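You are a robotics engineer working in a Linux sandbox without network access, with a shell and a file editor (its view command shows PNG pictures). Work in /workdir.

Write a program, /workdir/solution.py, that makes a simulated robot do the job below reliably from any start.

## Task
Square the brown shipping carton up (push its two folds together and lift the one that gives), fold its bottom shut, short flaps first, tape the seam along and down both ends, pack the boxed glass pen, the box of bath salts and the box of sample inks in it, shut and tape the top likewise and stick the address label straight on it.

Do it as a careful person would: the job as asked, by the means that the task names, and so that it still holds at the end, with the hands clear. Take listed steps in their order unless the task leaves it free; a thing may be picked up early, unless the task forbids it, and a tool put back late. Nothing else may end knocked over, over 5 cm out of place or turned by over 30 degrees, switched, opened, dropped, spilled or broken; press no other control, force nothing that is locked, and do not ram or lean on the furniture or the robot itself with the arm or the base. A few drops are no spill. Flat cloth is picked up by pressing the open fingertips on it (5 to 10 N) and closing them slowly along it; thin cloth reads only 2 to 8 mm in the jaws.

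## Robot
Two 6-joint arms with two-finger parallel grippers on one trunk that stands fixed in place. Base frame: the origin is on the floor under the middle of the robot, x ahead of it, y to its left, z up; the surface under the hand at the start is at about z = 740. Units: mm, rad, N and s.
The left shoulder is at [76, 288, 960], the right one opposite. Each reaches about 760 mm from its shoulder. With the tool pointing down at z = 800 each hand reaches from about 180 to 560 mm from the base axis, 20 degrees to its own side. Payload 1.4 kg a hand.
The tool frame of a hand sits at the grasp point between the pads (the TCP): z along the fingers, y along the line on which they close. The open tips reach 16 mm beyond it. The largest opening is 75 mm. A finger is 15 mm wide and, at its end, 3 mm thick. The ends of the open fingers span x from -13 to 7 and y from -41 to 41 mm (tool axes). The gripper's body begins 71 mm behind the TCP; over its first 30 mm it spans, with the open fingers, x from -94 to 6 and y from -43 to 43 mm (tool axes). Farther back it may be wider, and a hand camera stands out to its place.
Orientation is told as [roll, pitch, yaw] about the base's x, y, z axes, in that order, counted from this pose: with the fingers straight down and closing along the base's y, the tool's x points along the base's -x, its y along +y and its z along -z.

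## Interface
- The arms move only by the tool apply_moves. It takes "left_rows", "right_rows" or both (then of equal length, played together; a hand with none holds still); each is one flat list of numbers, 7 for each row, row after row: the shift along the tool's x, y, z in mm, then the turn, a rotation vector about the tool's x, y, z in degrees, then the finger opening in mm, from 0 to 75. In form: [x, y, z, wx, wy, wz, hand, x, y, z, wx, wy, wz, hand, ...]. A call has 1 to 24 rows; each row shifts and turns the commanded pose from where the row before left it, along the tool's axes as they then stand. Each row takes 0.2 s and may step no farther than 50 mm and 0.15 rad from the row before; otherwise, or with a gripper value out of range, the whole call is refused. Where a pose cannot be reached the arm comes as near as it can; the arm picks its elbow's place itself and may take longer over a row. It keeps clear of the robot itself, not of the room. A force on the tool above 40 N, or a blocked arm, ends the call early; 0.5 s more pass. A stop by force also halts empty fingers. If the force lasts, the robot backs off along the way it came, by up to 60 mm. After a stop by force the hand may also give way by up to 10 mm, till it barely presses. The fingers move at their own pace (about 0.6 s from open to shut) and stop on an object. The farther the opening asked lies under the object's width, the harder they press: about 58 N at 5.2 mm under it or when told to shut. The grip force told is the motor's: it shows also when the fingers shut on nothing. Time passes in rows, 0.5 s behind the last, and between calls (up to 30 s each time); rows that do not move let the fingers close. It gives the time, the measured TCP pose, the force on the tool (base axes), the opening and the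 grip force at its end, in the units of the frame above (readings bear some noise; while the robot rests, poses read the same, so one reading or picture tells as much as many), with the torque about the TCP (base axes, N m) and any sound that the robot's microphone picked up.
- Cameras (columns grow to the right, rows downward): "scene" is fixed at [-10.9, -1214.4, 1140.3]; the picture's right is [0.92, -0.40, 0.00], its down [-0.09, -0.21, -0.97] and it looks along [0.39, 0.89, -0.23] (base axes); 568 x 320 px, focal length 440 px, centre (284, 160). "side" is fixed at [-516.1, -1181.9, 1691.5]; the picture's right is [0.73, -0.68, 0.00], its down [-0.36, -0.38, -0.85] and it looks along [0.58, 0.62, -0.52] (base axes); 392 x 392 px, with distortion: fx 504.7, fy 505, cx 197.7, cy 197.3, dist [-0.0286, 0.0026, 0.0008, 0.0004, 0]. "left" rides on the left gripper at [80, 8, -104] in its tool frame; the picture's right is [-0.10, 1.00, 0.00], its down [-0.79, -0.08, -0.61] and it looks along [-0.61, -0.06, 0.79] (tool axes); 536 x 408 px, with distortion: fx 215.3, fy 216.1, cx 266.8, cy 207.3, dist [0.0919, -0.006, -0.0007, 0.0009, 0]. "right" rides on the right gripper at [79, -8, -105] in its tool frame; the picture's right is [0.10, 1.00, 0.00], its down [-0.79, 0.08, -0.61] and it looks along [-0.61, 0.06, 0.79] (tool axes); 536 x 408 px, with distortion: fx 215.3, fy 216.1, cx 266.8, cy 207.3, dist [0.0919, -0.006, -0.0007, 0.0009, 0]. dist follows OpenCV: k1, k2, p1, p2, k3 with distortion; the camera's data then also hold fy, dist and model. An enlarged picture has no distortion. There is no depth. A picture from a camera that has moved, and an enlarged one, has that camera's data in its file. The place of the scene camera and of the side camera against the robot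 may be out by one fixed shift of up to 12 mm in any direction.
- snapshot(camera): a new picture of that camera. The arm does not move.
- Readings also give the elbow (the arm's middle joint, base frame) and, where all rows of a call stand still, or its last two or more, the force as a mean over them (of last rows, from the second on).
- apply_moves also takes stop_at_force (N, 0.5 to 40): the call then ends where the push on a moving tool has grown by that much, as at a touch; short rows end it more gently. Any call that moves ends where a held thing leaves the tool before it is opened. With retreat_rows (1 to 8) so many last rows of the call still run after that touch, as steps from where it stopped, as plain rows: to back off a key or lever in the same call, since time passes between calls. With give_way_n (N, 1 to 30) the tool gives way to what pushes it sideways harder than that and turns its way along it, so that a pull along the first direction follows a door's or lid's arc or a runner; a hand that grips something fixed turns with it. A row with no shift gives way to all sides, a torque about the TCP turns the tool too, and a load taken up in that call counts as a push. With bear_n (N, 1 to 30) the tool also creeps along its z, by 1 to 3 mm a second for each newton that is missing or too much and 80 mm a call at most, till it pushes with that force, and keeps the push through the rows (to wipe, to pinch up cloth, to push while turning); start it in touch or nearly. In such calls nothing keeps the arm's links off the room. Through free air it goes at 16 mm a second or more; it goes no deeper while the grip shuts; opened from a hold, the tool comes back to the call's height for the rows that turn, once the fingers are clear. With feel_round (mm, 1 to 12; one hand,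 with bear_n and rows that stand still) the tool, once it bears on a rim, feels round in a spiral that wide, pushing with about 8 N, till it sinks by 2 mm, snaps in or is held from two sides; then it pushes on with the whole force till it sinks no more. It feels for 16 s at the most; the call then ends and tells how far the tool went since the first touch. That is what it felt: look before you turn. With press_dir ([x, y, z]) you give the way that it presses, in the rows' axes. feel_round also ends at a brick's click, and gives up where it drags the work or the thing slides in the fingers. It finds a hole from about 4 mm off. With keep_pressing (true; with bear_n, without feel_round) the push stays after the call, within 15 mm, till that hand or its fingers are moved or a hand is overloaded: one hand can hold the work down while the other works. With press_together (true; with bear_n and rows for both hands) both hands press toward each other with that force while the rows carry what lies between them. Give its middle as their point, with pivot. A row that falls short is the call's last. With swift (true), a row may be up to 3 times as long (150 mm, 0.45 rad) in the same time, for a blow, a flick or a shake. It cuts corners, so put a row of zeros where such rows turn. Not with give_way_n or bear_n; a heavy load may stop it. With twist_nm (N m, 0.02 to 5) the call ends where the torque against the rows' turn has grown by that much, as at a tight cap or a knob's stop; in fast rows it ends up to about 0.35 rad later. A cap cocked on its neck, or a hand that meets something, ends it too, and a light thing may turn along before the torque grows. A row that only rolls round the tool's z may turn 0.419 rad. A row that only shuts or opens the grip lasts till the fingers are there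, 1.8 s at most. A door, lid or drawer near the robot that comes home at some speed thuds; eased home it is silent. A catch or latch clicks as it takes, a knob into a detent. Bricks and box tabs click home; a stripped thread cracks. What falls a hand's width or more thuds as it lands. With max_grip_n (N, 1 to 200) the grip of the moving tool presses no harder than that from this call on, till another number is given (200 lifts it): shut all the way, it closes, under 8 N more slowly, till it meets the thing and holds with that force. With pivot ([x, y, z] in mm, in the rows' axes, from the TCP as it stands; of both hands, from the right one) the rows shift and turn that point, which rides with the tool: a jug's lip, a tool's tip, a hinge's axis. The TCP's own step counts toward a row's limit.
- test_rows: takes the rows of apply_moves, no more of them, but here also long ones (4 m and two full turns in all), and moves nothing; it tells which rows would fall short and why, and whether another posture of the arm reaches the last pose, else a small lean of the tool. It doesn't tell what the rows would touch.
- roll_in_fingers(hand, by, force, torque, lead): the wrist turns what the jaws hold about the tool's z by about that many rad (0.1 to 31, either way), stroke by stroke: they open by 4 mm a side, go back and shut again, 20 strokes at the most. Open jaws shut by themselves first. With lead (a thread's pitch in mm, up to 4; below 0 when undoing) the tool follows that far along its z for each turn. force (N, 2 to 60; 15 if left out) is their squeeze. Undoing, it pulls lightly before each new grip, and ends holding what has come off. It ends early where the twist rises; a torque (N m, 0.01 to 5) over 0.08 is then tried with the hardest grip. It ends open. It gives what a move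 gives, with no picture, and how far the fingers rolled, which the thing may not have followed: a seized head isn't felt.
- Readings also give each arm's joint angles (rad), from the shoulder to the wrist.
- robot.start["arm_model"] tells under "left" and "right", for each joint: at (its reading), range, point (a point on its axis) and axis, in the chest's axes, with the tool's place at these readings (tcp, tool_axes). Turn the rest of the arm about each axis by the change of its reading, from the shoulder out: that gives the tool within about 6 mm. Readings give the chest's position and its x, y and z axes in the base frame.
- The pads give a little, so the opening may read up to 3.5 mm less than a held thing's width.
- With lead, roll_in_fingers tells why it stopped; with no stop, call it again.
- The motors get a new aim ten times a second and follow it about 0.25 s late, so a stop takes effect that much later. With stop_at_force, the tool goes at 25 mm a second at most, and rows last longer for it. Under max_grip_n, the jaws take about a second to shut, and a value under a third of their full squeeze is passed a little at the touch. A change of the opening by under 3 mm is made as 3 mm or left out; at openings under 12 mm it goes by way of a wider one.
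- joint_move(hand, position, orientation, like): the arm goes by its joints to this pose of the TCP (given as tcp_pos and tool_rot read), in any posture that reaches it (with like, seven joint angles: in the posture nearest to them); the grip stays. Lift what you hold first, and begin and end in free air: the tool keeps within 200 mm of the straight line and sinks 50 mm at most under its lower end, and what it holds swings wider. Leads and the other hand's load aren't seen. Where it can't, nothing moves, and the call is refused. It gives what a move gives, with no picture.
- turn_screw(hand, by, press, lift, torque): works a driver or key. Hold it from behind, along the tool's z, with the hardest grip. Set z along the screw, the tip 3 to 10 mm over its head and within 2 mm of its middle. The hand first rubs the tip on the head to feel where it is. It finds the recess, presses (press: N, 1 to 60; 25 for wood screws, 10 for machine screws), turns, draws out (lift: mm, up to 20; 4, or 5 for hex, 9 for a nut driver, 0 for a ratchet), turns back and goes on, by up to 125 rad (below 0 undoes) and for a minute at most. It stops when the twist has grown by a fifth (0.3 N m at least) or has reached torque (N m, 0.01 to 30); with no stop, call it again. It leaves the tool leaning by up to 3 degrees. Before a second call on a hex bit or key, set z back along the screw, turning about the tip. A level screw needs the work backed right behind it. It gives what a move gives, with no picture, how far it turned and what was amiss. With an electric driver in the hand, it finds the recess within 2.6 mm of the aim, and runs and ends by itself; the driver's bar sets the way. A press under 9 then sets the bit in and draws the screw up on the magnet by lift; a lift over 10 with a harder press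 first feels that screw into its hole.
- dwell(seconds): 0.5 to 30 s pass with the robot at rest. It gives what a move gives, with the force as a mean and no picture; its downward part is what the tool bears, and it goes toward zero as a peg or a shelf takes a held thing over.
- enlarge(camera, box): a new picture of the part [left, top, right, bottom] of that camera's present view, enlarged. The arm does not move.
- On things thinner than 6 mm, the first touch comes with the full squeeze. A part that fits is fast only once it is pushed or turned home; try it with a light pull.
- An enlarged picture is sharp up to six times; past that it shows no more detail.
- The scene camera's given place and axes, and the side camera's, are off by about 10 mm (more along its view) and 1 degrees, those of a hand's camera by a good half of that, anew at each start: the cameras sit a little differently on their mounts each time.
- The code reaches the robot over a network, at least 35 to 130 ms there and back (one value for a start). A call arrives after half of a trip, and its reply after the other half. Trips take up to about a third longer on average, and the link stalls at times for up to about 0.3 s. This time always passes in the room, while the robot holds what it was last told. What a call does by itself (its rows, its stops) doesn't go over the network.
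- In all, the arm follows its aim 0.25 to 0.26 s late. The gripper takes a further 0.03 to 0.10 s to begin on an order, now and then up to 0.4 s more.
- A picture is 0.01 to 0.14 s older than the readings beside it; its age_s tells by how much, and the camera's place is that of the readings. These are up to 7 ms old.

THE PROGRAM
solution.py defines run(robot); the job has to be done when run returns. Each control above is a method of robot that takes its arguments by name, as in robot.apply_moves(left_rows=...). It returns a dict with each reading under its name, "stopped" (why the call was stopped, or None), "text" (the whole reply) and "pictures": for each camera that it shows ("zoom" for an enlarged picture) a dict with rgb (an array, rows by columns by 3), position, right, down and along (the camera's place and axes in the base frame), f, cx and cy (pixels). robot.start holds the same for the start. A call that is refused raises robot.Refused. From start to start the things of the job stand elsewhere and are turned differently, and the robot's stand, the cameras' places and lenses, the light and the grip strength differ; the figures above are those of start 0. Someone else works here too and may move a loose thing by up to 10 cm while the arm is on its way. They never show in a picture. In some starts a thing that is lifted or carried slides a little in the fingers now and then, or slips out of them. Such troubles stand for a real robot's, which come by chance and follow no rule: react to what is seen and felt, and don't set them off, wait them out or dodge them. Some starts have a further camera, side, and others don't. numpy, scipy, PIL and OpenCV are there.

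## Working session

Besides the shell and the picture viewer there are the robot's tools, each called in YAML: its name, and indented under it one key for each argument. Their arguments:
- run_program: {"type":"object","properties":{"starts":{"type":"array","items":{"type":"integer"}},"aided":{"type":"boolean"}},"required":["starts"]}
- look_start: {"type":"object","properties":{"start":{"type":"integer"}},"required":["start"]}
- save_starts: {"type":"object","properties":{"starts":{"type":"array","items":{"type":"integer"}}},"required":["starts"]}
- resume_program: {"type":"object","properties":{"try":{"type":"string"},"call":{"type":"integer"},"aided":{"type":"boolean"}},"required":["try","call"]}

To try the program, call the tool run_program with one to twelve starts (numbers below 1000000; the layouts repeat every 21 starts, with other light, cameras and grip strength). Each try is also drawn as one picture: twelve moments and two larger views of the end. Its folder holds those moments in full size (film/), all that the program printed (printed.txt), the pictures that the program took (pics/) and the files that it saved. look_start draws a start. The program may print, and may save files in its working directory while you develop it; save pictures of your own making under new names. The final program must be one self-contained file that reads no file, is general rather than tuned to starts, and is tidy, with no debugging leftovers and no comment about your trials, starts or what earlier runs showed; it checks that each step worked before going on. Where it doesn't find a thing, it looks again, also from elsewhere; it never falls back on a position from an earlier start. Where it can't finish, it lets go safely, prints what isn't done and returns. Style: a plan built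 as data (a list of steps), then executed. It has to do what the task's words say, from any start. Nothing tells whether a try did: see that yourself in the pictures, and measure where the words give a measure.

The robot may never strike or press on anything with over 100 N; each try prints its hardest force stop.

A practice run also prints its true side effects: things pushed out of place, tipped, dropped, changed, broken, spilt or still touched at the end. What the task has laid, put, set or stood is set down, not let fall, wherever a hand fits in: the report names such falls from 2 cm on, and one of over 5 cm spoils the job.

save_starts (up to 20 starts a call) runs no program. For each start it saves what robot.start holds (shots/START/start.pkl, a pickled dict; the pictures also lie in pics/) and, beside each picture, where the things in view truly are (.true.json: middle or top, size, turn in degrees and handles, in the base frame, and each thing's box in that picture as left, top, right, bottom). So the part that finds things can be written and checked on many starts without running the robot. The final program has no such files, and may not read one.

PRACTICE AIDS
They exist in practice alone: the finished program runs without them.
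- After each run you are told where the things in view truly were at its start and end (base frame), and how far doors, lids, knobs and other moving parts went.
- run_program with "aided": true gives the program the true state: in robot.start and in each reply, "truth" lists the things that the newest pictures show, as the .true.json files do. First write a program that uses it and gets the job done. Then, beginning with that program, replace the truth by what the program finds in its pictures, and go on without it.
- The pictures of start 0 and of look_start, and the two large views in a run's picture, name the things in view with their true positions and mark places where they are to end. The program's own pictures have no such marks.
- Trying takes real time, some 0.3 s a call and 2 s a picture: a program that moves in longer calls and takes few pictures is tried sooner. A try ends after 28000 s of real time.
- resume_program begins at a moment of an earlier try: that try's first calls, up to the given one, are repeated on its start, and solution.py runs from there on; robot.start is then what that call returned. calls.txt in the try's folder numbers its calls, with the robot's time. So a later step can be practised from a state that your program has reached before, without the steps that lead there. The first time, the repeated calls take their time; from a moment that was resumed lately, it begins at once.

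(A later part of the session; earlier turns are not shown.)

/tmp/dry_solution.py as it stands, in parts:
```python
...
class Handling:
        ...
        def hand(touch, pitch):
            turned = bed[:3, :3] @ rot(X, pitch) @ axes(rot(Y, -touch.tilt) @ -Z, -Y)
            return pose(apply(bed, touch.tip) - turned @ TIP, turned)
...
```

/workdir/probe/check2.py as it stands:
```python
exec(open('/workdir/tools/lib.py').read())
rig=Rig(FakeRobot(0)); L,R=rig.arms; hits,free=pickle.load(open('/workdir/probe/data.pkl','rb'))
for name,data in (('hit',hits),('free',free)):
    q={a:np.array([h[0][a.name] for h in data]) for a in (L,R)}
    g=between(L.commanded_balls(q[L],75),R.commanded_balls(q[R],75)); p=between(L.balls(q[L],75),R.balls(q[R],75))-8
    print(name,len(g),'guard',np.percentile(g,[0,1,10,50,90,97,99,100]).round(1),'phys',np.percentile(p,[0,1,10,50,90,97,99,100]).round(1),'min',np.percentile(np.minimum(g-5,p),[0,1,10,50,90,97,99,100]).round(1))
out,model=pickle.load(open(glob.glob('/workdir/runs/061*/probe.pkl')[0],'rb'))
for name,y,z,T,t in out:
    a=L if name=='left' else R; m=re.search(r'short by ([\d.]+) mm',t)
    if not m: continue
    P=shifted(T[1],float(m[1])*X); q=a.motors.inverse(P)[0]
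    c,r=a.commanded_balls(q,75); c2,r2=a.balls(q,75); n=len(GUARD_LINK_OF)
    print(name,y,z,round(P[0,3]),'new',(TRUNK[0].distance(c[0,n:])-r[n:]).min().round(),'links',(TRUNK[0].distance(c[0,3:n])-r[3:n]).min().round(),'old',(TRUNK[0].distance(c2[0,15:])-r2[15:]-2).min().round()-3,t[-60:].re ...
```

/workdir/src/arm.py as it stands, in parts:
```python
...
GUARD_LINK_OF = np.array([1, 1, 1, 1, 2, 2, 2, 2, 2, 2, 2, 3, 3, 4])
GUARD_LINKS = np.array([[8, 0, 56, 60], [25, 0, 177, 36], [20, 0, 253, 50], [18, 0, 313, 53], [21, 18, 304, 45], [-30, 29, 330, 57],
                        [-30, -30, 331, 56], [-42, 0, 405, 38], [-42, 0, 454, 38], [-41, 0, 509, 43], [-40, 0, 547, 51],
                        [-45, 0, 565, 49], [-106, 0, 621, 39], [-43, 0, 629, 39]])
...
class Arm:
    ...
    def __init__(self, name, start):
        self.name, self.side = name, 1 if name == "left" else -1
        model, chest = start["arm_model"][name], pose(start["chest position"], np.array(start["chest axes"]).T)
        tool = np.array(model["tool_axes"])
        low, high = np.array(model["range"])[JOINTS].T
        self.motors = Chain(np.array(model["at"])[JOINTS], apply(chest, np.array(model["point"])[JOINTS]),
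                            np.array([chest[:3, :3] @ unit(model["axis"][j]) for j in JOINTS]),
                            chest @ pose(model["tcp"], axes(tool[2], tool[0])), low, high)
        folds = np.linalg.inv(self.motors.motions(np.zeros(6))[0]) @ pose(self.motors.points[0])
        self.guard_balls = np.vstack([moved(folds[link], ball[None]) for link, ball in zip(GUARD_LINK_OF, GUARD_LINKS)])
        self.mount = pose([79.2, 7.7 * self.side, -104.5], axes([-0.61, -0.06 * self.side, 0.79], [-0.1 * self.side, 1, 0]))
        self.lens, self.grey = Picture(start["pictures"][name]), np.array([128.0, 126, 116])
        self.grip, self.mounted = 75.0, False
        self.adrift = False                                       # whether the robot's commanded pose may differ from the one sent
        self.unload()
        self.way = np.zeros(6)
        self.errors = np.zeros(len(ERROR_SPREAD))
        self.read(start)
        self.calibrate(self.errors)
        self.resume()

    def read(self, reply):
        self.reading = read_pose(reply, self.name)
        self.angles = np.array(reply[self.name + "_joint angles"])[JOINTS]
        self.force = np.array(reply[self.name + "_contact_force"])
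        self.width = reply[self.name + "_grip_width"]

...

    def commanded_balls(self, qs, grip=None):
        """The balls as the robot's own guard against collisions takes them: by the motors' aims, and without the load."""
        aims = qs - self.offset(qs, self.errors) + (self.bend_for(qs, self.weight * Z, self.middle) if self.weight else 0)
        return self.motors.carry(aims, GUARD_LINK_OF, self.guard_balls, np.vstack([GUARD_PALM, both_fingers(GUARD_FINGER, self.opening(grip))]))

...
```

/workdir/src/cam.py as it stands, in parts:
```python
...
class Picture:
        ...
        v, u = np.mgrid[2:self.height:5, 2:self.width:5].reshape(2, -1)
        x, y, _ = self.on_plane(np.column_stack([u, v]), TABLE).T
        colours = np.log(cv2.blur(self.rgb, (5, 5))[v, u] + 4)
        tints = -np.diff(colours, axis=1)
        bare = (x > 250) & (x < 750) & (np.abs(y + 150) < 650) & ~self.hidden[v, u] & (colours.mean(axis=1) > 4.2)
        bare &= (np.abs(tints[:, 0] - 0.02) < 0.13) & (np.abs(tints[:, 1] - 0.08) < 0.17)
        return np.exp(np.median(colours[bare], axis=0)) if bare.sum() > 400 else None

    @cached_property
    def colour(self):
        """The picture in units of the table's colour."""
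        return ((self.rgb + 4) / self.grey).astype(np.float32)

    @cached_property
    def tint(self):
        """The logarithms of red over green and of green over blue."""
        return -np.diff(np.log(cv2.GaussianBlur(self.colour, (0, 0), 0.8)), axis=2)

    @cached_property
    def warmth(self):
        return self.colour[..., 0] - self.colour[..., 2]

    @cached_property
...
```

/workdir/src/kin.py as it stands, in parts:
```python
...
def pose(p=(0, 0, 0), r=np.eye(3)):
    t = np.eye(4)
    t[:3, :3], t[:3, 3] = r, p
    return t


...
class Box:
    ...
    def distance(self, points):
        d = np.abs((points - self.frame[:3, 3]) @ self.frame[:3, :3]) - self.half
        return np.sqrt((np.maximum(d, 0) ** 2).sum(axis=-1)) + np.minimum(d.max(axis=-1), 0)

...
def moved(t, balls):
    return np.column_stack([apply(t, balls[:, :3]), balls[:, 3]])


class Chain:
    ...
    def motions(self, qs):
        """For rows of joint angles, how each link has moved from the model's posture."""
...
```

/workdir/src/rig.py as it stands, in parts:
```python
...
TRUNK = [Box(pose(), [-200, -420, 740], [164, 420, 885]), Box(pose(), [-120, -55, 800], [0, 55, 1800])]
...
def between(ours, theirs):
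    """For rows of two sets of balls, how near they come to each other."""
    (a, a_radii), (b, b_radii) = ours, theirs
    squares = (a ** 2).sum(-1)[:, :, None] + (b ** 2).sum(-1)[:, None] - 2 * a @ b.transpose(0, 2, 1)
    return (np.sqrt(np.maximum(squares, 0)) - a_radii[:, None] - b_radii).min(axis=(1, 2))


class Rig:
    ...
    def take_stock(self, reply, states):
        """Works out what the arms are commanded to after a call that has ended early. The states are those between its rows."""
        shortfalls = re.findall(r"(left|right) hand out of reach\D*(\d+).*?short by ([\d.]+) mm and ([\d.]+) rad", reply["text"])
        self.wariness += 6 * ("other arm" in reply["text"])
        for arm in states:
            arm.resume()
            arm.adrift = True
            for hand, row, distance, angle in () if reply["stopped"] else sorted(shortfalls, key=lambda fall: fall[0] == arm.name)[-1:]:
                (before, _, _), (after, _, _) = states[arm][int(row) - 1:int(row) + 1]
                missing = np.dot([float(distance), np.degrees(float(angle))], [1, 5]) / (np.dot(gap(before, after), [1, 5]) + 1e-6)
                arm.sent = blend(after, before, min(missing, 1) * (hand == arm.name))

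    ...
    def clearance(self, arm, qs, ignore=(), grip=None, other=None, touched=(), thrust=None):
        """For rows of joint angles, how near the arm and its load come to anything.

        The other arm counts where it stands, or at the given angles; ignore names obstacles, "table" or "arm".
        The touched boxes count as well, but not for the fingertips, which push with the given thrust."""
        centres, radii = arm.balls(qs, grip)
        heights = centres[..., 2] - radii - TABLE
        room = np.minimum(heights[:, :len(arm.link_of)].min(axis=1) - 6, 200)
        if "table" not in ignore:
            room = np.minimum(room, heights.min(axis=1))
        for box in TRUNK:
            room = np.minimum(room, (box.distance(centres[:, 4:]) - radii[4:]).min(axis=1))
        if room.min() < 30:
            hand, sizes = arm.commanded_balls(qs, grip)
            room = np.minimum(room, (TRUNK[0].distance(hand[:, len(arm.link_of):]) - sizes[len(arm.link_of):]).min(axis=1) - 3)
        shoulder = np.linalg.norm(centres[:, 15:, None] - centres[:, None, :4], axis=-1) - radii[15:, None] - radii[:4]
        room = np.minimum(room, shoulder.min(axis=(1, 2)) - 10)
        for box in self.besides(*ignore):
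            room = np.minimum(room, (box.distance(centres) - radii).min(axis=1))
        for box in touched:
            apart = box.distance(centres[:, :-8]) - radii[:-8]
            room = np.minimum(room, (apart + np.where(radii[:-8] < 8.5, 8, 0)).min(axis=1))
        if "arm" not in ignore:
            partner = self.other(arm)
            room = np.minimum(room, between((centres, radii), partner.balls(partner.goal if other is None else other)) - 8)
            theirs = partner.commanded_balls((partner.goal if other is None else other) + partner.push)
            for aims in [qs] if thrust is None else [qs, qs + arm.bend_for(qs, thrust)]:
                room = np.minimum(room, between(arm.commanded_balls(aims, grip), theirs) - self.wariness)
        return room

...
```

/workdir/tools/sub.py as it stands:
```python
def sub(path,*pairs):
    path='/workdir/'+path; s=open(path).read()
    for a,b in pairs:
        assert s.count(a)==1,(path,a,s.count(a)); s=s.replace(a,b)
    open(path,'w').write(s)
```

```bash
cd /workdir && cat > /tmp/ed.py <<'EOF'
exec(open('/workdir/tools/sub.py').read())
sub('src/rig.py',
('''            hand, sizes = arm.commanded_balls(qs, grip)
            room = np.minimum(room, (TRUNK[0].distance(hand[:, len(arm.link_of):]) - sizes[len(arm.link_of):]).min(axis=1) - 3)
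''','''            guarded, sizes = arm.commanded_balls(qs, grip)
            room = np.minimum(room, (TRUNK[0].distance(guarded[:, 4:]) - sizes[4:]).min(axis=1))
'''),
('''between(arm.commanded_balls(aims, grip), theirs) - self.wariness)''','''between(arm.commanded_balls(aims, grip), theirs) - 6 - self.wariness)'''))
EOF
python3 /tmp/ed.py; cat dev/aid.py; sed -n 50,80p dev/harness.py; cat tools/dr.sh; cat tools/dry.py
```

```text
# ---- development: logging, checkpoints, truth as a safety net ----
RESUME=None; STOP_AFTER=None; AID=True; JOB=None; PEEK=False
TK={'pen':'pen','bath salts':'bath_salts','inks':'sample_inks','tape gun':'red_tape_gun','label':'address_label'}
def carton_of(t):
    if 'c' in t: return flat(*t['c']['centre'][:2],t['c']['yaw'])
    w=t.get('c_back_wall') or t['c_right_wall']; yaw=heading(-np.array(w['axis']))-90
    T=flat(*w['pivot'][:2],yaw); return T@pose([-265 if 'c_back_wall' in t else -115,0,0])
def aided(): return bool(TAP.truth) and not globals().get('DRY') and hasattr(JOB,'G')
def tframe(th,like=None):
    t=TAP.truth.get(TK[th.name])
    if t is None: return None
    f=JOB.G@pose(t['centre'],rot(Z,t['yaw']+90*(th.name=='label')))
    if like is not None and th.name!='tape gun' and f[:3,0]@like[:3,0]<0: f=nudged(f,[0,0,180])
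    return f
def brief(c): return f"{c.site.round(1).tolist()} up{c.frame[2,2]:.2f} c{c.corner:.1f} "+' '.join(str([int(round(c.flaps[w,e])) for w in WALLS]).replace(' ','') for e in (-1,1))
def _note(self,tag,*more):
    if globals().get('DRY'): return
    rig=JOB.rig; t=TAP.truth.get('address_label')
    log('  .',tag,*[np.round(np.array(m,float),1).tolist() for m in more],*[f"{a.name[0]}{apply(a.tool,TIP)-apply(a.target,TIP)}" for a in rig.arms],'|',brief(truth_carton(G=JOB.G)) if aided() else '',
        *([t['centre'],t['yaw'],t['tilt'],t['foot_top_z']] if t and isinstance(self,Labelling) else []))
    if PEEK and tag in ('arrived','label taken','laid','pinned','dabbed','lowered'):
        for a in rig.arms: rig.look(a)
for _c in (Handling,Taping,Packing,Labelling,Job): _c.note=_note
def record(kind,**d):
    os.makedirs('cases',exist_ok=True); dump(dict(kind=kind,G=getattr(JOB,'G',None),truth=TAP.truth,others={k:v for k,v in JOB.rig.obstacles.items()},table=JOB.sight.table,**d),f'cases/{TAP.n:04d}_{kind}.pkl')
def wrap_method(cls,name):
    def deco(f):
        real=getattr(cls,name); setattr(cls,name,lambda self,*a,**k: f(real,self,*a,**k))
    return deco
@wrap_method(Sight,'find_carton')
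def _(real,self,guesses,flaps=()):
    n=len(LOOKS); t0=time.process_time()
    try: c=real(self,guesses,flaps)
    except Trouble: c=None
    t=truth_carton(G=JOB.G) if aided() else None
    record('carton',looks=LOOKS[n:],guesses=guesses,flaps=flaps,found=c,true=t)
    log('  seen',c and brief(c),f'cpu{time.process_time()-t0:.0f}')
    if t is not None:
        ok=c is not None and c.up==t.up and np.abs(c.site-t.site).max()<8 and abs(c.corner-t.corner)<4 and max(abs(c.flaps[k]-t.flaps[k]) for k in t.flaps)<8
        log('  true',brief(t),'' if ok else 'BAD')
        if c is None and AID and t.misfit<3: log('  AID'); c=t.at(t.site) if abs(t.frame[2,2]-t.up)<.02 else t
    if c is None: raise Trouble('the carton is not found')
    return c
def _against_truth(self,thing,what):
    f=tframe(thing,thing.frame) if aided() else None
    if f is None: return log('  '+what,thing.name,thing.frame[:2,3],round(heading(thing.frame[:,0])))
    d=inv(f)@thing.frame; bad=np.linalg.norm(d[:2,3])>9 or abs(heading(d[:,0]))>6
    log('  '+what,thing.name,thing.frame[:2,3],round(heading(thing.frame[:,0])),'err',d[:3,3],round(heading(d[:,0]),1),'tilt',TAP.truth[TK[thing.name]]['tilt'],'BAD'*int(bad))
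@wrap_method(Sight,'search')
def _(real,self,thing,pictures=()):
    n=len(LOOKS); before=thing.frame
    try: real(self,thing,pictures)
    except Trouble:
        log('  search FAILED',thing.name)
        if not (aided() and AID): raise
        f=tframe(thing); self.place(thing,thing.lying(*f[:2,3],heading(f[:,0])))
    record('search',looks=[p.n for p in pictures]+LOOKS[n:],name=thing.name,before=before,found=thing.frame); _against_truth(self,thing,'search')
@wrap_method(Sight,'relook')
def _(real,self,arm,thing):
    n=len(LOOKS); before=thing.frame; r=real(self,arm,thing)
    record('relook',looks=LOOKS[n:n+1],name=thing.name,before=before,found=thing.frame); _against_truth(self,thing,f'relook {int(r)}'); return r
@wrap_method(Sight,'grasp_of')
def _(real,self,arm,thing):
    n=len(LOOKS); g=real(self,arm,thing); old=thing.grasp if thing.seen_grasp is None else thing.seen_grasp; record('grasp',looks=LOOKS[n:],name=thing.name,before=old,found=g)
    t=TAP.truth.get(TK[thing.name]) if aided() else None; d=None if g is None else inv(g)@old
    log('  grasp0' if thing.seen_grasp is None else '  grasp',thing.name,*(['unseen'] if g is None else [d[:3,3],np.degrees(logm(d[:3,:3]))]),'w',arm.width,*(['true-old',apply(JOB.G,t['centre'])-(arm.tool@inv(thing.grasp))[:3,3],t['tilt']] if t else []))
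    return g
@wrap_method(Sight,'taped')
def _(real,self,carton,lenient):
    n=len(LOOKS); r=real(self,carton,lenient); record('taped',looks=LOOKS[n:],carton=carton,found=r); log('  taped',r); return r
@wrap_method(Sight,'inside')
def _(real,self,arm,thing,carton):
    n=len(LOOKS); r=real(self,arm,thing,carton); record('inside',looks=LOOKS[n:],carton=carton,name=thing.name,before=thing.frame,found=r)
    f=tframe(thing) if aided() else None
    if f is None: log('  inside',thing.name,r); return r
    d=inv(floor_of(truth_carton(G=JOB.G)))@f; log('  inside',thing.name,r,d[:3,3],round(wrap(heading(d[:,0]),180)),TAP.truth[TK[thing.name]]['tilt'])
    return r
@wrap_method(Job,'survey')
def _(real,self):
    self.G=self.calibration.carton@inv(carton_of(TAP.truth)) if TAP.truth else np.eye(4)
    log('  calib',self.calibration.place,*[a.errors[:11] for a in self.rig.arms]); real(self)
    log('  table',self.sight.table[:2,3],round(heading(self.sight.table[:,0]),1),'board',self.rig.obstacles['room'][0].frame[:2,3])
@wrap_method(Job,'choose_sites')
def _(real,self):
    real(self); log('  sites',{k:v.tolist() for k,v in self.sites.items()},self.slants,{k:v.tolist() for k,v in self.stands.items()},self.landings[TOP])
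@wrap_method(Job,'labelled')
def _(real,self):
    r=real(self)
    if self.label_laid: log('  labelled',r,TAP.truth.get('address_label'))
    return r
_print0=print
def print(*a,**k):
    e=sys.exc_info()[1]
    if 'file' not in k and 'TAP' in globals(): log('PRINT',*a,*(['@','>'.join(f.name for f in traceback.extract_tb(e.__traceback__)[1:])] if e else []))
    if 'file' not in k and e is not None and not isinstance(e,Trouble) and sys._getframe(1).f_code.co_name=='work': raise e
    _print0(*a,**k)
_work0=work
BEGUN=[None]; PATIENCE=520
@wrap_method(Rig,'call')
def _(real,self,*a,**k):
    r=real(self,*a,**k); BEGUN[0]=BEGUN[0] or TAP.time
    if TAP.time-BEGUN[0]>PATIENCE: log('IMPATIENT'); raise StopIteration
    return r
def work(job,step):
    k=(PLAN+TIDYING).index(step); log('STEP',k,step.name); BEGUN[:]=[TAP.time or None]; t0=time.process_time(); ok=_work0(job,step)
    log('  end',ok,f'cpu{time.process_time()-t0:.0f}'); job.next=k+1
    if k>=2: job.calibration.views=[]
    if ok and k>=2 and not globals().get('DRY'): checkpoint(job,f's{k+1}')
    if (not ok and STOP_ON_FAIL) or k==STOP_AFTER: raise StopIteration
    return ok
STOP_ON_FAIL=True
_run0=run; _Job0=Job.__init__
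def run(robot):
    global JOB
    job=begin(robot,RESUME)
    for steps in (PLAN,TIDYING): steps[:]=[s._replace(do=getattr(Job,s.do.__name__),done=getattr(Job,s.done.__name__)) for s in steps]
    def init(self,robot):
        global JOB
        JOB=self
        if job: self.label_pressed=False; self.slants={}; self.stands={}; self.landings={}; self.attempt=0; vars(self).update(vars(job)); vars(self.carrying).setdefault('lost',[]); [vars(a).setdefault('thickness',20.) for a in self.rig.arms]
        else: _Job0(self,robot)
    Job.__init__=init
    if job:
        _w=globals()['work']; globals()['work']=lambda j,s: (PLAN+TIDYING).index(s)<job.next or _w(j,s)
    try: _run0(TAP)
    except StopIteration: print('stopped after step',JOB.next-1)
    except Exception: print(traceback.format_exc()[-900:])
    p = Picture(TAP.start['pictures'][cam]) if cam in TAP.start.get('pictures', {}) else TAP.cams[cam]
    if at is None: d = TAP.snapshot(camera=cam)['pictures'][cam]
    else:
        c = apply(inv(p.read), at); u, v = p.project(c)[0]; hh = min(p.focal[0] * span / 2 / c[2], p.height / 2); hw = min(hh * p.width / p.height, p.width / 2)
        u = np.clip(u, hw, p.width - hw); v = np.clip(v, hh, p.height - hh)
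        d = TAP.enlarge(camera=cam, box=[int(u - hw), int(v - hh), int(u + hw), int(v + hh)])['pictures']['zoom']
    cv2.imwrite(f'v{TAP.n:04d}_{name}.png', d['rgb'][..., ::-1])
def checkpoint(job, name):
    dump(dict(job=job, n=TAP.n, truth=TAP.truth, cams=TAP.cams), f'ck_{TAP.n:04d}_{name}.pkl'); log('CHECKPOINT', name)
def begin(robot, resume=None):
    global TAP
    TAP = Tap(robot)
    if resume:
        import glob
        d = load(sorted(glob.glob('/workdir/runs/' + resume))[-1]); TAP.n = d['n']; TAP.truth = d['truth']; TAP.cams = d['cams']; TAP.see(robot.start)
        d['job'].rig.heard=''; d['job'].rig.squeeze=d['job'].rig.wariness=0.0; [vars(a).setdefault('adrift',False) for a in d['job'].rig.arms]
        return d['job']
    TAP.cams = {c: Picture(p) for c, p in robot.start['pictures'].items()}
def draw(im, pic, segs, col, scale=1):
    for a, b in segs:
        P = np.linspace(a, b, 10); P = P[P[:, 2] > 10]
        if len(P) > 1: cv2.polylines(im, [(((pic.project(P) + .5) * scale - .5) * 16).round().astype(np.int32)], False, col, 1, cv2.LINE_AA, 4)
def sheet(tiles, cols, out='/tmp/m.png'):
    h = max(t.shape[0] for t in tiles); w = max(t.shape[1] for t in tiles)
    M = np.zeros((h * ((len(tiles) + cols - 1) // cols), w * cols, 3), np.uint8)
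    for k, t in enumerate(tiles): M[k // cols * h:k // cols * h + t.shape[0], k % cols * w:k % cols * w + t.shape[1]] = t
    cv2.imwrite(out, M[..., ::-1])
def truth_carton(t=None, G=np.eye(4)):
    t = t or TAP.truth; parts = {k: v for k, v in t.items() if k.startswith('c_') and 'now' in v}
    newest = max(v.get('n', 0) for v in parts.values()); fresh = {k: v for k, v in parts.items() if v.get('n', 0) == newest}
    ws = [(v.get('n', 0), v['now'] if 'back' not in k else 180 - v['now']) for k, v in parts.items() if k.endswith('wall')]
#!/bin/bash
# dr.sh N... : dry runs of the current sources, P at a time, short report
cd /workdir
OUT=/tmp/dry_solution.py ./build.sh dev/aid.py
printf "%s\n" "$@" | xargs -P ${P:-2} -I{} sh -c 'timeout 900 python3 tools/dry.py {} why > /tmp/dry_{}.txt 2>&1'
for n in "$@"; do echo "[$n] $(grep -o "sites .*" /tmp/dry/$n/log.txt | tr -d ' ')"; uniq /tmp/dry_$n.txt | tail -${T:-5} | cut -c1-170; done
"""dry run of solution.py (dev build) on an ideal robot with stubbed sight: python3 tools/dry.py START [why]"""
import sys,pickle,os,glob,time,json
os.environ['OMP_NUM_THREADS']=os.environ['OPENBLAS_NUM_THREADS']='1'
import numpy as np
N=int(sys.argv[1]); os.makedirs(f'/tmp/dry/{N}',exist_ok=True); os.chdir(f'/tmp/dry/{N}'); open('log.txt','w')
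exec(compile(open('/tmp/dry_solution.py').read(),'solution.py','exec'))
RESUME=max(f for f in glob.glob('/workdir/runs/*/ck_*_s3.pkl') if int(f.split('_start')[1].split('/')[0])%21==N)[14:]; STOP_AFTER=int(os.environ.get('STOP',99))
SWEPT=[]
class Dry:
    class Refused(Exception): pass
    def __init__(s,n): s.start=pickle.load(open(f'/workdir/shots/0/start.pkl','rb')); s.start.pop('truth',None); s.t=0
    def reply(s):
        r=dict(stopped=None,text='heard: rip, snap',time=s.t)
        for a in JOB.rig.arms:
            m=a.goal-a.offset(a.goal,a.errors); m=m-SAG*a.torques(m); T=a.motors.forward(m); j=np.zeros(7); j[JOINTS]=m
            r.update({a.name+'_tcp_pos':T[:3,3],a.name+'_tool_rot':Rotation.from_matrix(T[:3,:3]@DOWN.T).as_euler('xyz'),a.name+'_joint angles':j,a.name+'_contact_force':np.zeros(3),a.name+'_torque':np.zeros(3),a.name+'_grip_width':a.grip or (TAKING[0].width if TAKING else JOB.carrying.loads[a].width if a in JOB.carrying.loads else 0)})
            c,rad=a.balls(a.goal); low=c[0,:,2]-rad<TABLE+70; SWEPT.append((getattr(JOB,'next',0),a.name,c[0][low],rad[low]))
        return r
    def apply_moves(s,**k): s.t+=.5+.2*len(k.get('left_rows') or k.get('right_rows'))/7; return s.reply()
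    def joint_move(s,**k): return s.reply()
    def dwell(s,seconds): s.t+=seconds; return s.reply()
    def snapshot(s,camera): return dict(stopped=None,text='',pictures={camera:s.start['pictures'][camera]})
TAKING=[]
@wrap_method(Carrying,'take')
def _(real,self,arm,thing,grasp):
    TAKING[:]=[thing]; log('  take',arm.name,thing.name,thing.frame[:2,3],round(heading(thing.frame[:,0])),'tool z',(thing.frame@grasp)[:3,2].round(2).tolist())
    try: real(self,arm,thing,grasp)
    finally: TAKING.clear()
@wrap_method(Carrying,'drag')
def _(real,self,arm,thing,*a): p=thing.frame[:2,3]; real(self,arm,thing,*a); log('  drag',thing.name,p,thing.frame[:2,3])
@wrap_method(Carrying,'set_down')
def _(real,self,arm,frame): log('  put',frame[:2,3],round(heading(frame[:,0]))); real(self,arm,frame)
@wrap_method(Rig,'watch')
def _(real,self,arm,points,*a):
    p=real(self,arm,points,*a); s=p.shows(points).mean()
    if s<.95: log('  poor view',arm.name,round(s,2),a)
    return p
_rig_of=begin
def begin(robot,name):
    job=_rig_of(robot,name)
    for a in job.rig.arms: a.calibrate(a.errors)
    return job
@wrap_method(Taping,'roll')
def _(real,self,*a,**k): r=real(self,*a,**k); return r-[12*(r[2]>2 and r[0]>125),0,15*(r[0]<-125)]
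RNG=np.random.default_rng(N)
def _measure(self,guesses,flaps=()):
    for arm in self.rig.arms: self.rig.watch(arm,guesses[0].corners(),(290,400),(40,75))
    c=guesses[0]; c=c.copy(corner=90) if c.flaps['front',BOTTOM]>80 else c; c=c.at(c.site+RNG.normal(0,[4,4,1.5])); log('  seen',brief(c)); return c
Sight.measure=_measure; Sight.relook=lambda s,a,t:True; Sight.grasp_of=lambda s,a,t:None; Sight.inside=lambda *a:True
_taped=Sight.taped; Sight.taped=lambda s,c,lenient:(_taped(s,c,lenient),True)[1]
found_near=lambda th,ps,f,r:f
record=lambda *a,**k:None
if len(sys.argv)>2: WHY[0]=True
DRY=True; t0=time.time(); d=Dry(N); run(d); print(N,'dry: robot s',round(d.t),'cpu s',round(time.time()-t0)); pickle.dump((SWEPT,JOB.sites),open('swept.pkl','wb'))
```

```bash
cd /workdir && cat > /tmp/ed.py <<'EOF'
exec(open('/workdir/tools/sub.py').read())
sub('src/arm.py',
('''        folds = np.linalg.inv(self.motors.motions(np.zeros(6))[0]) @ pose(self.motors.points[0])
        self.guard_balls = np.vstack([moved(folds[link], ball[None]) for link, ball in zip(GUARD_LINK_OF, GUARD_LINKS)])
''',''),
('''    def commanded_balls(self, qs, grip=None):
''','''    @cached_property
    def guard_balls(self):
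        from_zero = np.linalg.inv(self.motors.motions(np.zeros(6))[0]) @ pose(self.motors.points[0])
        return np.vstack([moved(from_zero[link], ball[None]) for link, ball in zip(GUARD_LINK_OF, GUARD_LINKS)])

    def commanded_balls(self, qs, grip=None):
'''))
sub('src/rig.py',('self.wariness += 6 *','self.wariness += 8 *'))
EOF
python3 /tmp/ed.py; python3 probe/check2.py | head -2
for r in runs/08[4-9]_* runs/097_*; do echo "$r $(grep -o 'sites {[^]]*\], [^]]*\], [^]]*\]' $r/log.txt | grep -o '0: \[.*' ) $(awk '/STEP 7/,/STEP 9/' $r/log.txt | grep -c 'PRINT') $(awk '/STEP 6/,/STEP 9/' $r/log.txt | grep ' true ' | sed 's/.*true \(\[[^]]*\]\) [^ ]* \(c[0-9.]*\).*/\1\2/' | tr -d ' ' | tr '\n' ' ')"; done; cat src/carton.py
```

```text
hit 1355 guard [-15.9 -11.7  -5.4  -0.4   5.3   9.8  14.8  21.4] phys [-51.2 -36.9 -24.5  -7.8   4.6  10.   13.8  17.8] min [-51.2 -36.9 -24.5  -9.2  -2.4   0.1   2.7   7.8]
free 7171 guard [-18.4  -5.5   4.4  21.   49.1  67.5  80.1 103.9] phys [-45.1 -35.1 -22.9   5.3  38.8  55.9  67.3  91. ] min [-45.1 -35.1 -22.9   4.2  36.7  54.6  66.1  91. ]
runs/084_start13 0: [410.0, -200.0, -5.0] 0 [476.5,-205.0,20.4]c2.0 [421.7,-270.2,0.2]c2.0 [423.4,-217.9,0.1]c72.3 [423.5,-200.3,-0.9]c92.6 
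runs/084_start14 0: [380.0, -200.0, 3.0] 0 [385.6,-164.0,13.6]c2.0 [388.2,-262.1,4.2]c2.0 [386.7,-209.0,4.9]c72.3 [383.4,-189.0,3.9]c92.6 
runs/084_start15 0: [320.0, -215.0, 3.0] 0 [322.4,-313.6,14.1]c2.0 [325.1,-295.9,4.8]c2.0 [325.1,-295.9,4.8]c2.0 [322.7,-290.7,3.8]c2.0 [322.7,-290.7,3.8]c2.0 [322.7,-290.7,3.8]c2.0 [322.7,-290.7,3.8]c2.0 [323.2,-290.7,3.8]c2.0 [323.2,-290.7,3.8]c2.0 [324.1,-288.7,2.6]c2.0 
runs/084_start16 0: [410.0, -200.0, -5.0] 0 [421.6,-270.6,-10.2]c2.0 [409.8,-272.1,-6.7]c2.0 [416.7,-219.8,-6.9]c71.8 [417.9,-202.0,-7.1]c92.6 
runs/084_start22 0: [410.0, -200.0, 3.0] 0 [487.7,-342.5,-1.1]c2.0 [427.8,-286.2,3.4]c2.0 [425.7,-233.9,3.9]c72.3 [423.6,-209.4,3.6]c92.6 
runs/084_start32 0: [425.0, -200.0, -5.0] 1 [482.1,-214.0,8.3]c2.0 [430.4,-266.1,-3.9]c2.0 [438.8,-218.2,-7.9]c71.2 [433.2,-237.7,-10.3]c91.6 
runs/085_start17 0: [350.0, -200.0, 3.0] 0 [418.2,-295.8,5.1]c2.0 [363.0,-275.4,4.5]c2.0 [362.1,-223.0,4.3]c71.9 [359.2,-201.0,3.5]c92.6 
runs/085_start18 0: [410.0, -200.0, 3.0] 0 [472.7,-248.4,0.3]c2.0 [421.3,-269.5,3.1]c2.0 [418.0,-214.7,3.3]c72.9 [415.6,-195.7,2.3]c92.6 
runs/085_start19 0: [320.0, -215.0, 3.0] 0 [378.9,-291.0,-15.6]c2.0 [334.5,-286.0,-2.2]c2.0 [340.0,-235.0,-2.5]c71.9 [343.5,-215.7,-5.4]c92.7 
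runs/085_start21 0: [380.0, -215.0, 3.0] 0 [404.9,-240.0,5.0]c2.0 [391.9,-282.4,3.8]c2.0 [388.7,-230.4,4.4]c71.6 [385.8,-207.4,3.5]c92.5 
runs/085_start35 0: [380.0, -200.0, 3.0] 0 [386.8,-164.7,13.4]c2.0 [390.1,-263.2,4.9]c2.0 [383.7,-210.4,5.3]c72.7 [380.5,-192.4,5.2]c92.6 
runs/085_start36 0: [320.0, -230.0, 3.0] 0 [322.0,-313.5,14.1]c2.0 [325.2,-305.8,6.0]c2.0 [320.7,-251.9,6.0]c73.0 [316.3,-230.1,5.3]c91.3 
runs/086_start24 0: [410.0, -200.0, -5.0] 0 [515.9,-150.3,-6.9]c2.0 [422.5,-257.4,-3.1]c2.0 [422.6,-257.4,-3.1]c2.0 [411.8,-270.5,-3.9]c2.0 [415.8,-218.5,-4.6]c71.5 [416.0,-197.9,-5.3]c92.6 
runs/086_start25 0: [410.0, -200.0, 3.0] 0 [365.0,-225.9,12.6]c2.0 [408.1,-271.0,3.4]c2.0 [405.9,-218.0,3.5]c73.7 [404.4,-203.4,2.1]c92.6 
runs/086_start38 0: [365.0, -230.0, 3.0] 0 [419.4,-295.2,5.5]c2.0 [378.3,-301.4,4.4]c2.0 [374.5,-246.9,5.1]c72.6 [371.7,-226.5,4.1]c92.6 
runs/086_start39 0: [410.0, -200.0, 3.0] 0 [470.5,-248.3,0.0]c2.0 [423.4,-269.2,3.3]c2.0 [420.3,-215.7,3.5]c73.7 [419.0,-200.3,2.3]c92.6 
runs/086_start40 0: [335.0, -230.0, 3.0] 0 [381.3,-291.1,-15.5]c2.0 [348.7,-299.5,0.8]c2.0 [348.7,-299.5,0.8]c2.0 [341.3,-303.2,1.5]c2.0 [340.5,-250.8,1.2]c72.5 [342.7,-234.0,1.3]c92.6 
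runs/086_start56 0: [380.0, -200.0, 3.0] 0 [387.2,-165.2,13.4]c2.0 [390.2,-264.2,4.5]c2.0 [386.8,-212.8,4.9]c73.3 [384.9,-195.3,3.8]c92.6 
runs/087_start26 0: [410.0, -200.0, 3.0] 0 [436.3,-267.0,-0.2]c2.0 [417.1,-271.9,2.4]c2.0 [416.0,-217.1,2.1]c72.0 [414.7,-198.7,1.0]c92.6 
runs/087_start27 0: [410.0, -200.0, -5.0] 1 [485.6,-192.5,3.7]c2.0 [423.2,-263.2,-3.0]c2.0 [423.2,-263.2,-3.0]c2.0 [411.5,-271.0,-4.8]c2.0 [421.0,-244.4,-3.6]c2.0 [421.0,-244.4,-3.6]c2.0 [404.8,-273.5,-5.1]c2.0 [410.4,-220.4,-5.5]c72.1 [409.8,-203.8,-6.4]c92.6 
runs/087_start28 0: [380.0, -200.0, -5.0] 0 [537.9,-322.7,22.0]c2.0 [399.7,-284.2,2.3]c2.0 [399.7,-284.2,2.3]c2.0 [383.7,-277.1,-1.9]c2.0 [386.5,-223.3,-1.7]c73.4 [385.6,-204.4,-2.6]c92.6 
runs/087_start30 0: [470.0, -200.0, -5.0] 0 [522.0,-236.0,-11.1]c2.0 [471.4,-269.9,-2.8]c2.0 [477.8,-219.4,-5.8]c74.0 [476.3,-214.3,-5.1]c92.6 
runs/087_start31 0: [365.0, -215.0, 3.0] 0 [389.2,-268.7,17.4]c2.0 [376.8,-290.7,5.1]c2.0 [375.6,-241.9,5.2]c71.4 [373.2,-223.1,4.2]c92.6 
runs/087_start33 0: [395.0, -200.0, -5.0] 0 [487.1,-279.8,-3.1]c2.0 [399.5,-272.2,-3.6]c2.0 [402.9,-220.0,-4.1]c72.4 [402.3,-203.9,-4.4]c92.6 
runs/088_start30  0 
runs/089_start42 0: [365.0, -200.0, 3.0] 0 [406.0,-240.7,5.0]c2.0 [378.1,-268.5,3.7]c2.0 [375.9,-214.6,3.4]c72.7 [373.7,-195.1,2.6]c92.4 
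runs/089_start44 0: [350.0, -245.0, 3.0] 0 [418.5,-216.0,-11.6]c2.0 [365.8,-302.0,0.5]c2.0 [365.8,-302.0,0.5]c2.0 [357.5,-317.7,3.5]c2.0 [355.5,-267.5,3.3]c73.2 [355.7,-248.5,3.3]c92.6 
runs/089_start47 0: [410.0, -200.0, 3.0] 0 [436.4,-268.1,-0.3]c2.0 [418.8,-273.1,2.5]c2.0 [417.4,-224.9,2.8]c69.6 [416.0,-202.1,1.8]c92.6 
runs/089_start57 0: [320.0, -215.0, 3.0] 0 [323.1,-313.4,13.7]c2.0 [325.6,-293.1,4.3]c2.0 [325.0,-238.7,3.5]c71.9 [323.1,-215.6,3.0]c91.8 
runs/089_start59 0: [350.0, -200.0, 3.0] 0 [418.3,-296.1,4.8]c2.0 [366.7,-278.8,4.8]c2.0 [362.6,-226.2,4.9]c72.8 [362.6,-207.7,4.8]c92.6 
runs/089_start61 0: [335.0, -215.0, 3.0] 0 [381.8,-291.5,-15.6]c2.0 [347.4,-289.1,-0.7]c2.0 [348.6,-241.9,-0.7]c71.1 [347.1,-219.6,-1.8]c92.6 
runs/097_start101 0: [350.0, -200.0, -5.0] 0 [417.6,-296.3,5.2]c2.0 [357.9,-280.1,-1.4]c2.0 [358.2,-228.9,-1.0]c72.6 [356.4,-206.7,-2.0]c92.4 
runs/097_start103 0: [335.0, -230.0, 3.0] 0 [379.8,-290.7,-15.7]c2.0 [346.9,-301.6,0.7]c2.0 [347.1,-250.5,0.9]c72.9 [348.0,-251.9,1.3]c92.6 
runs/097_start65 0: [335.0, -230.0, 3.0] 0 [419.7,-216.5,-11.7]c2.0 [352.4,-290.7,2.4]c2.0 [352.4,-290.7,2.4]c2.0 [345.3,-300.7,2.5]c2.0 [342.5,-248.3,2.6]c71.4 [340.3,-226.2,1.9]c91.4 
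runs/097_start80 0: [350.0, -170.0, 3.0] 0 [420.4,-297.1,5.0]c2.0 [363.1,-250.9,4.3]c2.0 [361.3,-196.8,3.7]c74.3 [359.5,-180.7,3.2]c92.6 
runs/097_start82 0: [320.0, -215.0, 3.0] 0 [379.9,-291.0,-15.7]c2.0 [332.9,-288.7,-1.2]c2.0 [335.1,-242.2,-1.6]c71.4 [335.8,-219.4,-1.8]c92.6 
# ----------------------------------------------------------------------------------------------------------------------
# The carton
# ----------------------------------------------------------------------------------------------------------------------

LENGTH, WIDTH, HEIGHT, FLAP, BOARD = 230.0, 150.0, 111.0, 76.0, 3.5
WALLS = ("front", "right", "back", "left")
SHORT_WALLS, LONG_WALLS = ("left", "right"), ("front", "back")
TOP, SIDE, BOTTOM = 1, 0, -1


class Carton:
    """The carton's frame lies in its middle, x toward its right wall and z toward its top.

    The corner angle is 0 when it is flat and 90 when it is square; a flap's angle is 0 in line with its wall
    and 90 when it is shut."""

    def __init__(self, frame, corner=90.0, flaps=None):
        self.frame, self.corner = frame, corner
        self.flaps = dict(flaps or {(wall, end): 0.0 for wall in WALLS for end in (TOP, BOTTOM)})

    def copy(self, frame=None, corner=None):
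        return Carton(self.frame if frame is None else frame, self.corner if corner is None else corner, self.flaps)

    @property
    def up(self):
        """What is uppermost: its top, a side or its bottom."""
        return int(round(self.frame[2, 2]))

    @property
    def site(self):
        """Where its middle is, and how far its length is turned from the robot's right."""
        return np.array([*self.frame[:2, 3], wrap(heading(self.frame[:, 0]) + 90)])

    def at(self, site, up=None):
        """The same carton at another site, or with another part uppermost."""
        up = self.up if up is None else up
        return self.copy(flat(*site) @ pose(r=axes(up * Z if up else X, -Y))).rested()

    def folded(self, walls, end, angle):
        """The same carton with the flaps of these walls at an angle."""
        return Carton(self.frame, self.corner, {**self.flaps, **{(wall, end): angle for wall in walls}})

    def wall(self, name):
        """The frame in the middle of a wall's board, with y pointing out of the carton and z toward its top."""
        across = rot(Z, -self.corner)[:, 0]
        middle, turned = {"front": (-across * WIDTH / 2, 0), "right": (X * LENGTH / 2, -self.corner),
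                          "back": (across * WIDTH / 2, 180), "left": (-X * LENGTH / 2, 180 - self.corner)}[name]
        return self.frame @ pose(middle, rot(Z, turned)) @ pose(Y * BOARD / 2)

    def flap(self, name, end, angle=None):
        """The frame in the middle of a flap's crease, with y on its outer side and z toward its free edge."""
        angle = self.flaps[name, end] if angle is None else angle
        height = HEIGHT / 2 - (BOARD if name in SHORT_WALLS else 0)
        return self.wall(name) @ pose(Z * end * height, np.diag([end, 1.0, end]) @ rot(X, angle))

    def short_wall(self, side):
        """The short wall on the robot's left (1) or right (-1)."""
        return max(SHORT_WALLS, key=lambda name: side * self.wall(name)[1, 3])

    def long_wall(self, side):
        """The long wall that is farther from the robot (1) or nearer (-1)."""
        return max(LONG_WALLS, key=lambda name: side * self.wall(name)[0, 3])

    def panels(self):
        """A box for each wall and flap."""
        boxes = {}
        for name in WALLS:
            half = np.array([WIDTH, BOARD, HEIGHT - 2 * BOARD] if name in SHORT_WALLS else [LENGTH, BOARD, HEIGHT]) / 2
            boxes[name] = Box(self.wall(name), -half, half)
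            for end in (TOP, BOTTOM):
                boxes[name, end] = Box(self.flap(name, end), [3 - half[0], -BOARD / 2, 0], [half[0] - 3, BOARD / 2, FLAP])
        return boxes

    def boxes(self):
        return list(self.panels().values())

    def corners(self):
        return np.vstack([box.corners() for box in self.boxes()])

    def rested(self):
        """The same carton, lowered or raised on to the table."""
        return self.copy(shifted(self.frame, Z * (TABLE - self.corners()[:, 2].min())))


def lying_carton(bed, corner):
    """The carton on its front wall, whose middle is at a frame on the table, with its x along the frame's."""
    across = WIDTH / 2 * rot(Y, -corner)[:, 0]
    return Carton(bed @ pose(across + BOARD * Z, axes(Y, X)), corner)


def bed_of(carton):
    """The frame on the table under the middle of the lying carton's front wall."""
    return flat(*apply(carton.frame, rot(Z, -carton.corner)[:, 0] * -WIDTH / 2)[:2], carton.site[2] - 90)


def seam_of(carton):
    """The frame in the middle of the standing carton's upper face, with x along the seam to the robot's right."""
    return flat(*carton.site[:2], carton.site[2] - 90, carton.frame[2, 3] + (HEIGHT + BOARD) / 2)
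```

```bash
cd /workdir && cat runs/096_start80/printed.txt | head; cat runs/096_start65/printed.txt | head -20; sed -n 1,3p runs/096_start80/calls.txt | cut -c1-300; wc -l runs/096_start80/calls.txt; grep -n "STEP" runs/097_start80/log.txt | head -12; awk '{print $1,$2,$3,$4}' runs/096_start80/calls.txt | sed -n 130,260p | tr '\n' ';' | cut -c1-4000
```

```text
move the goods out of the way: a hand has lost what it held
stand the carton bottom up: the hands cannot turn the carton over
stand the carton bottom up: the hands cannot turn the carton over
stand the carton bottom up: the hands cannot turn the carton over
stand the carton bottom up: the hands cannot turn the carton over
Not done: stand the carton bottom up; fold the short flaps of the bottom; fold the long flaps of the bottom; tape the bottom; stand the carton upright; pack the pen; pack the bath salts; pack the inks; fold the short flaps of the top; fold the long flaps of the top; tape the top; stick the label on
push the carton's folds together: the fingertips have slipped off the carton
stand the carton bottom up: the hands cannot turn the carton over
stand the carton bottom up: the hands cannot turn the carton over
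stand the carton bottom up: the hands cannot turn the carton over
stand the carton bottom up: the hands cannot turn the carton over
tape the top: the hands cannot move the carton
tape the top: a move has been stopped short
tape the top: a move has been stopped short
tape the top: a move has been stopped short
tape the top: a move has been stopped short
Not done: tape the top; stick the label on
1 0.1 s snapshot
2 0.5 s snapshot
3 1.0 s snapshot
299 runs/096_start80/calls.txt
1:0 0s STEP 0 find how the cameras sit on the hands
3:2 0s STEP 1 find the carton and calibrate the arms on it
5:43 101s STEP 2 find the table and the things on it
15:52 116s STEP 3 choose where to work
19:52 116s STEP 4 move the goods out of the way
32:124 244s STEP 5 lay the tape gun ready
39:150 277s STEP 6 slide the flat carton to its site
47:168 312s STEP 7 push the carton's folds together
58:187 365s STEP 8 square the carton
69:207 421s STEP 9 stand the carton bottom up
77:222 461s STEP 10 fold the short flaps of the bottom
120:283 562s STEP 11 fold the long flaps of the bottom
130 254.1 s apply_moves;131 254.9 s apply_moves;132 255.8 s apply_moves;133 256.8 s apply_moves;134 257.8 s apply_moves;135 259.2 s apply_moves;136 260.4 s apply_moves;137 260.6 s snapshot;138 262.5 s apply_moves;139 264.0 s apply_moves;140 264.1 s snapshot;141 265.6 s apply_moves;142 266.6 s apply_moves;143 267.5 s apply_moves;144 268.9 s apply_moves;145 270.2 s apply_moves;146 271.6 s apply_moves;147 271.8 s snapshot;148 276.8 s apply_moves;149 276.9 s snapshot;150 282.6 s apply_moves;151 282.8 s snapshot;152 285.3 s apply_moves;153 287.9 s apply_moves;154 293.4 s apply_moves;155 294.8 s apply_moves;156 295.7 s apply_moves;157 296.6 s apply_moves;158 297.6 s apply_moves;159 299.4 s apply_moves;160 301.9 s apply_moves;161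 303.7 s apply_moves;162 306.0 s apply_moves;163 306.2 s snapshot;164 309.2 s apply_moves;165 309.3 s snapshot;166 312.4 s apply_moves;167 314.3 s apply_moves;168 316.9 s apply_moves;169 317.8 s apply_moves;170 318.6 s apply_moves;171 319.5 s apply_moves;172 321.7 s apply_moves;173 322.6 s apply_moves;174 323.4 s apply_moves;175 324.3 s apply_moves;176 328.9 s apply_moves;177 333.6 s apply_moves;178 339.1 s apply_moves;179 351.7 s dwell;180 356.4 s apply_moves;181 358.9 s apply_moves;182 359.0 s snapshot;183 360.5 s apply_moves;184 360.7 s snapshot;185 362.9 s apply_moves;186 364.2 s apply_moves;187 368.6 s apply_moves;188 369.5 s apply_moves;189 370.3 s apply_moves;190 371.2 s apply_moves;191 373.4 s apply_moves;192 374.3 s apply_moves;193 379.7 s apply_moves;194 383.0 s apply_moves;195 386.0 s apply_moves;196 401.7 s dwell;197 407.1 s apply_moves;198 408.9 s apply_moves;199 409.0 s snapshot;200 413.8 s apply_moves;201 413.9 s snapshot;202 418.3 s dwell;203 419.1 s joint_move;204 420.2 s apply_moves;205 421.0 s joint_move;206 422.1 s apply_moves;207 426.0 s dwell;208 426.9 s joint_move;209 427.9 s apply_moves;210 428.7 s joint_move;211 429.8 s apply_moves;212 431.6 s apply_moves;213 437.3 s apply_moves;214 438.7 s apply_moves;215 444.8 s apply_moves;216 447.9 s apply_moves;217 448.9 s apply_moves;218 449.9 s apply_moves;219 450.7 s apply_moves;220 452.3 s apply_moves;221 453.8 s apply_moves;222 459.3 s apply_moves;223 462.9 s apply_moves;224 465.2 s apply_moves;225 471.2 s apply_moves;226 472.3 s apply_moves;227 472.4 s snapshot;228 475.7 s apply_moves;229 475.9 s snapshot;230 479.0 s apply_moves;231 480.7 s apply_moves;232 487.6 s apply_moves;233 489.8 s apply_moves;234 490.6 s apply_moves;235 492.9 s apply_moves;236 493.7 s apply_moves;237 494.6 s apply_moves;238 495.4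 s apply_moves;239 501.0 s apply_moves;240 504.2 s apply_moves;241 507.3 s apply_moves;242 522.9 s dwell;243 528.4 s apply_moves;244 530.5 s apply_moves;245 530.6 s snapshot;246 535.8 s apply_moves;247 535.9 s snapshot;248 539.8 s dwell;249 540.6 s joint_move;250 541.8 s apply_moves;251 542.6 s joint_move;252 543.6 s apply_moves;253 545.5 s apply_moves;254 549.3 s apply_moves;255 555.5 s apply_moves;256 556.7 s apply_moves;257 557.5 s apply_moves;258 558.5 s apply_moves;259 559.3 s apply_moves;260 561.0 s apply_moves;
```

View /workdir/runs/096_start80/film.png

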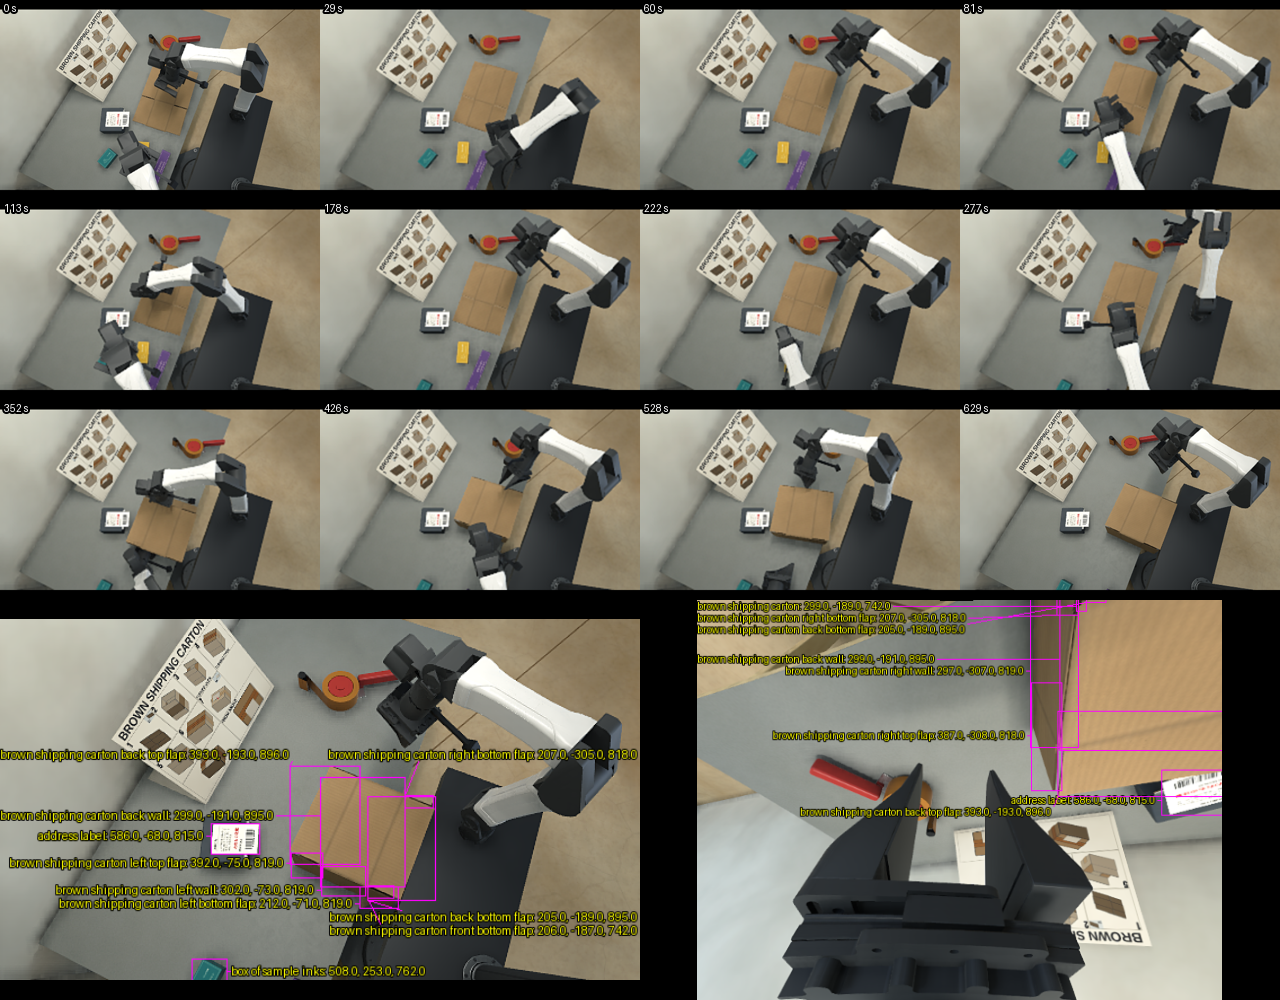

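```bash
cd /workdir; ls runs/096_start80/pics | grep -v json | tail -32 | tr '\n' ' '; awk '{print $1,$2,$4}' runs/096_start80/calls.txt | sed -n 260,299p | tr '\n' ';'; ls runs/096_start80/film; cat runs/096_start80/pics/$(ls runs/096_start80/pics | grep json | tail -1) | cut -c1-600
```

```text
095_left.png 099_left.png 107_left.png 111_left.png 117_left.png 122_left.png 125_left.png 134_left.png 137_left.png 144_left.png 153_right.png 162_right.png 166_right.png 173_right.png 176_left.png 178_right.png 191_left.png 194_right.png 213_left.png 215_right.png 232_left.png 234_right.png 262_left.png 265_right.png 283_left.png 285_right.png 305_left.png 307_right.png 318_right.png 327_right.png 330_right.png 338_right.png 260 561.0 apply_moves;261 562.5 apply_moves;262 567.9 apply_moves;263 571.8 apply_moves;264 574.0 apply_moves;265 579.2 apply_moves;266 579.3 snapshot;267 583.4 apply_moves;268 583.6 snapshot;269 587.7 dwell;270 588.5 joint_move;271 589.6 apply_moves;272 590.4 joint_move;273 591.5 apply_moves;274 595.0 apply_moves;275 595.9 joint_move;276 597.5 apply_moves;277 603.1 apply_moves;278 603.2 snapshot;279 604.7 apply_moves;280 605.6 apply_moves;281 606.6 apply_moves;282 607.5 apply_moves;283 608.3 apply_moves;284 609.2 apply_moves;285 610.6 apply_moves;286 611.8 apply_moves;287 612.0 snapshot;288 613.9 apply_moves;289 615.4 apply_moves;290 615.5 snapshot;291 617.0 apply_moves;292 617.9 apply_moves;293 618.7 apply_moves;294 620.2 apply_moves;295 621.4 apply_moves;296 622.9 apply_moves;297 623.0 snapshot;298 627.8 apply_moves;299 628.6 joint_move;00_0s.png
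01_29s.png
02_60s.png
03_81s.png
04_113s.png
05_178s.png
06_222s.png
07_277s.png
08_352s.png
09_426s.png
10_528s.png
11_629s.png
{"position": [501.0, -616.2, 944.6], "right": [0.6376, -0.77, 0.024], "down": [-0.7442, -0.6077, 0.2771], "along": [-0.1988, -0.1946, -0.9605], "f": 215.3, "cx": 266.8, "cy": 207.3, "fy": 216.1, "dist": [0.0919, -0.006, -0.0007, 0.0009, 0], "model": "radial", "age_s": 0.055}
```

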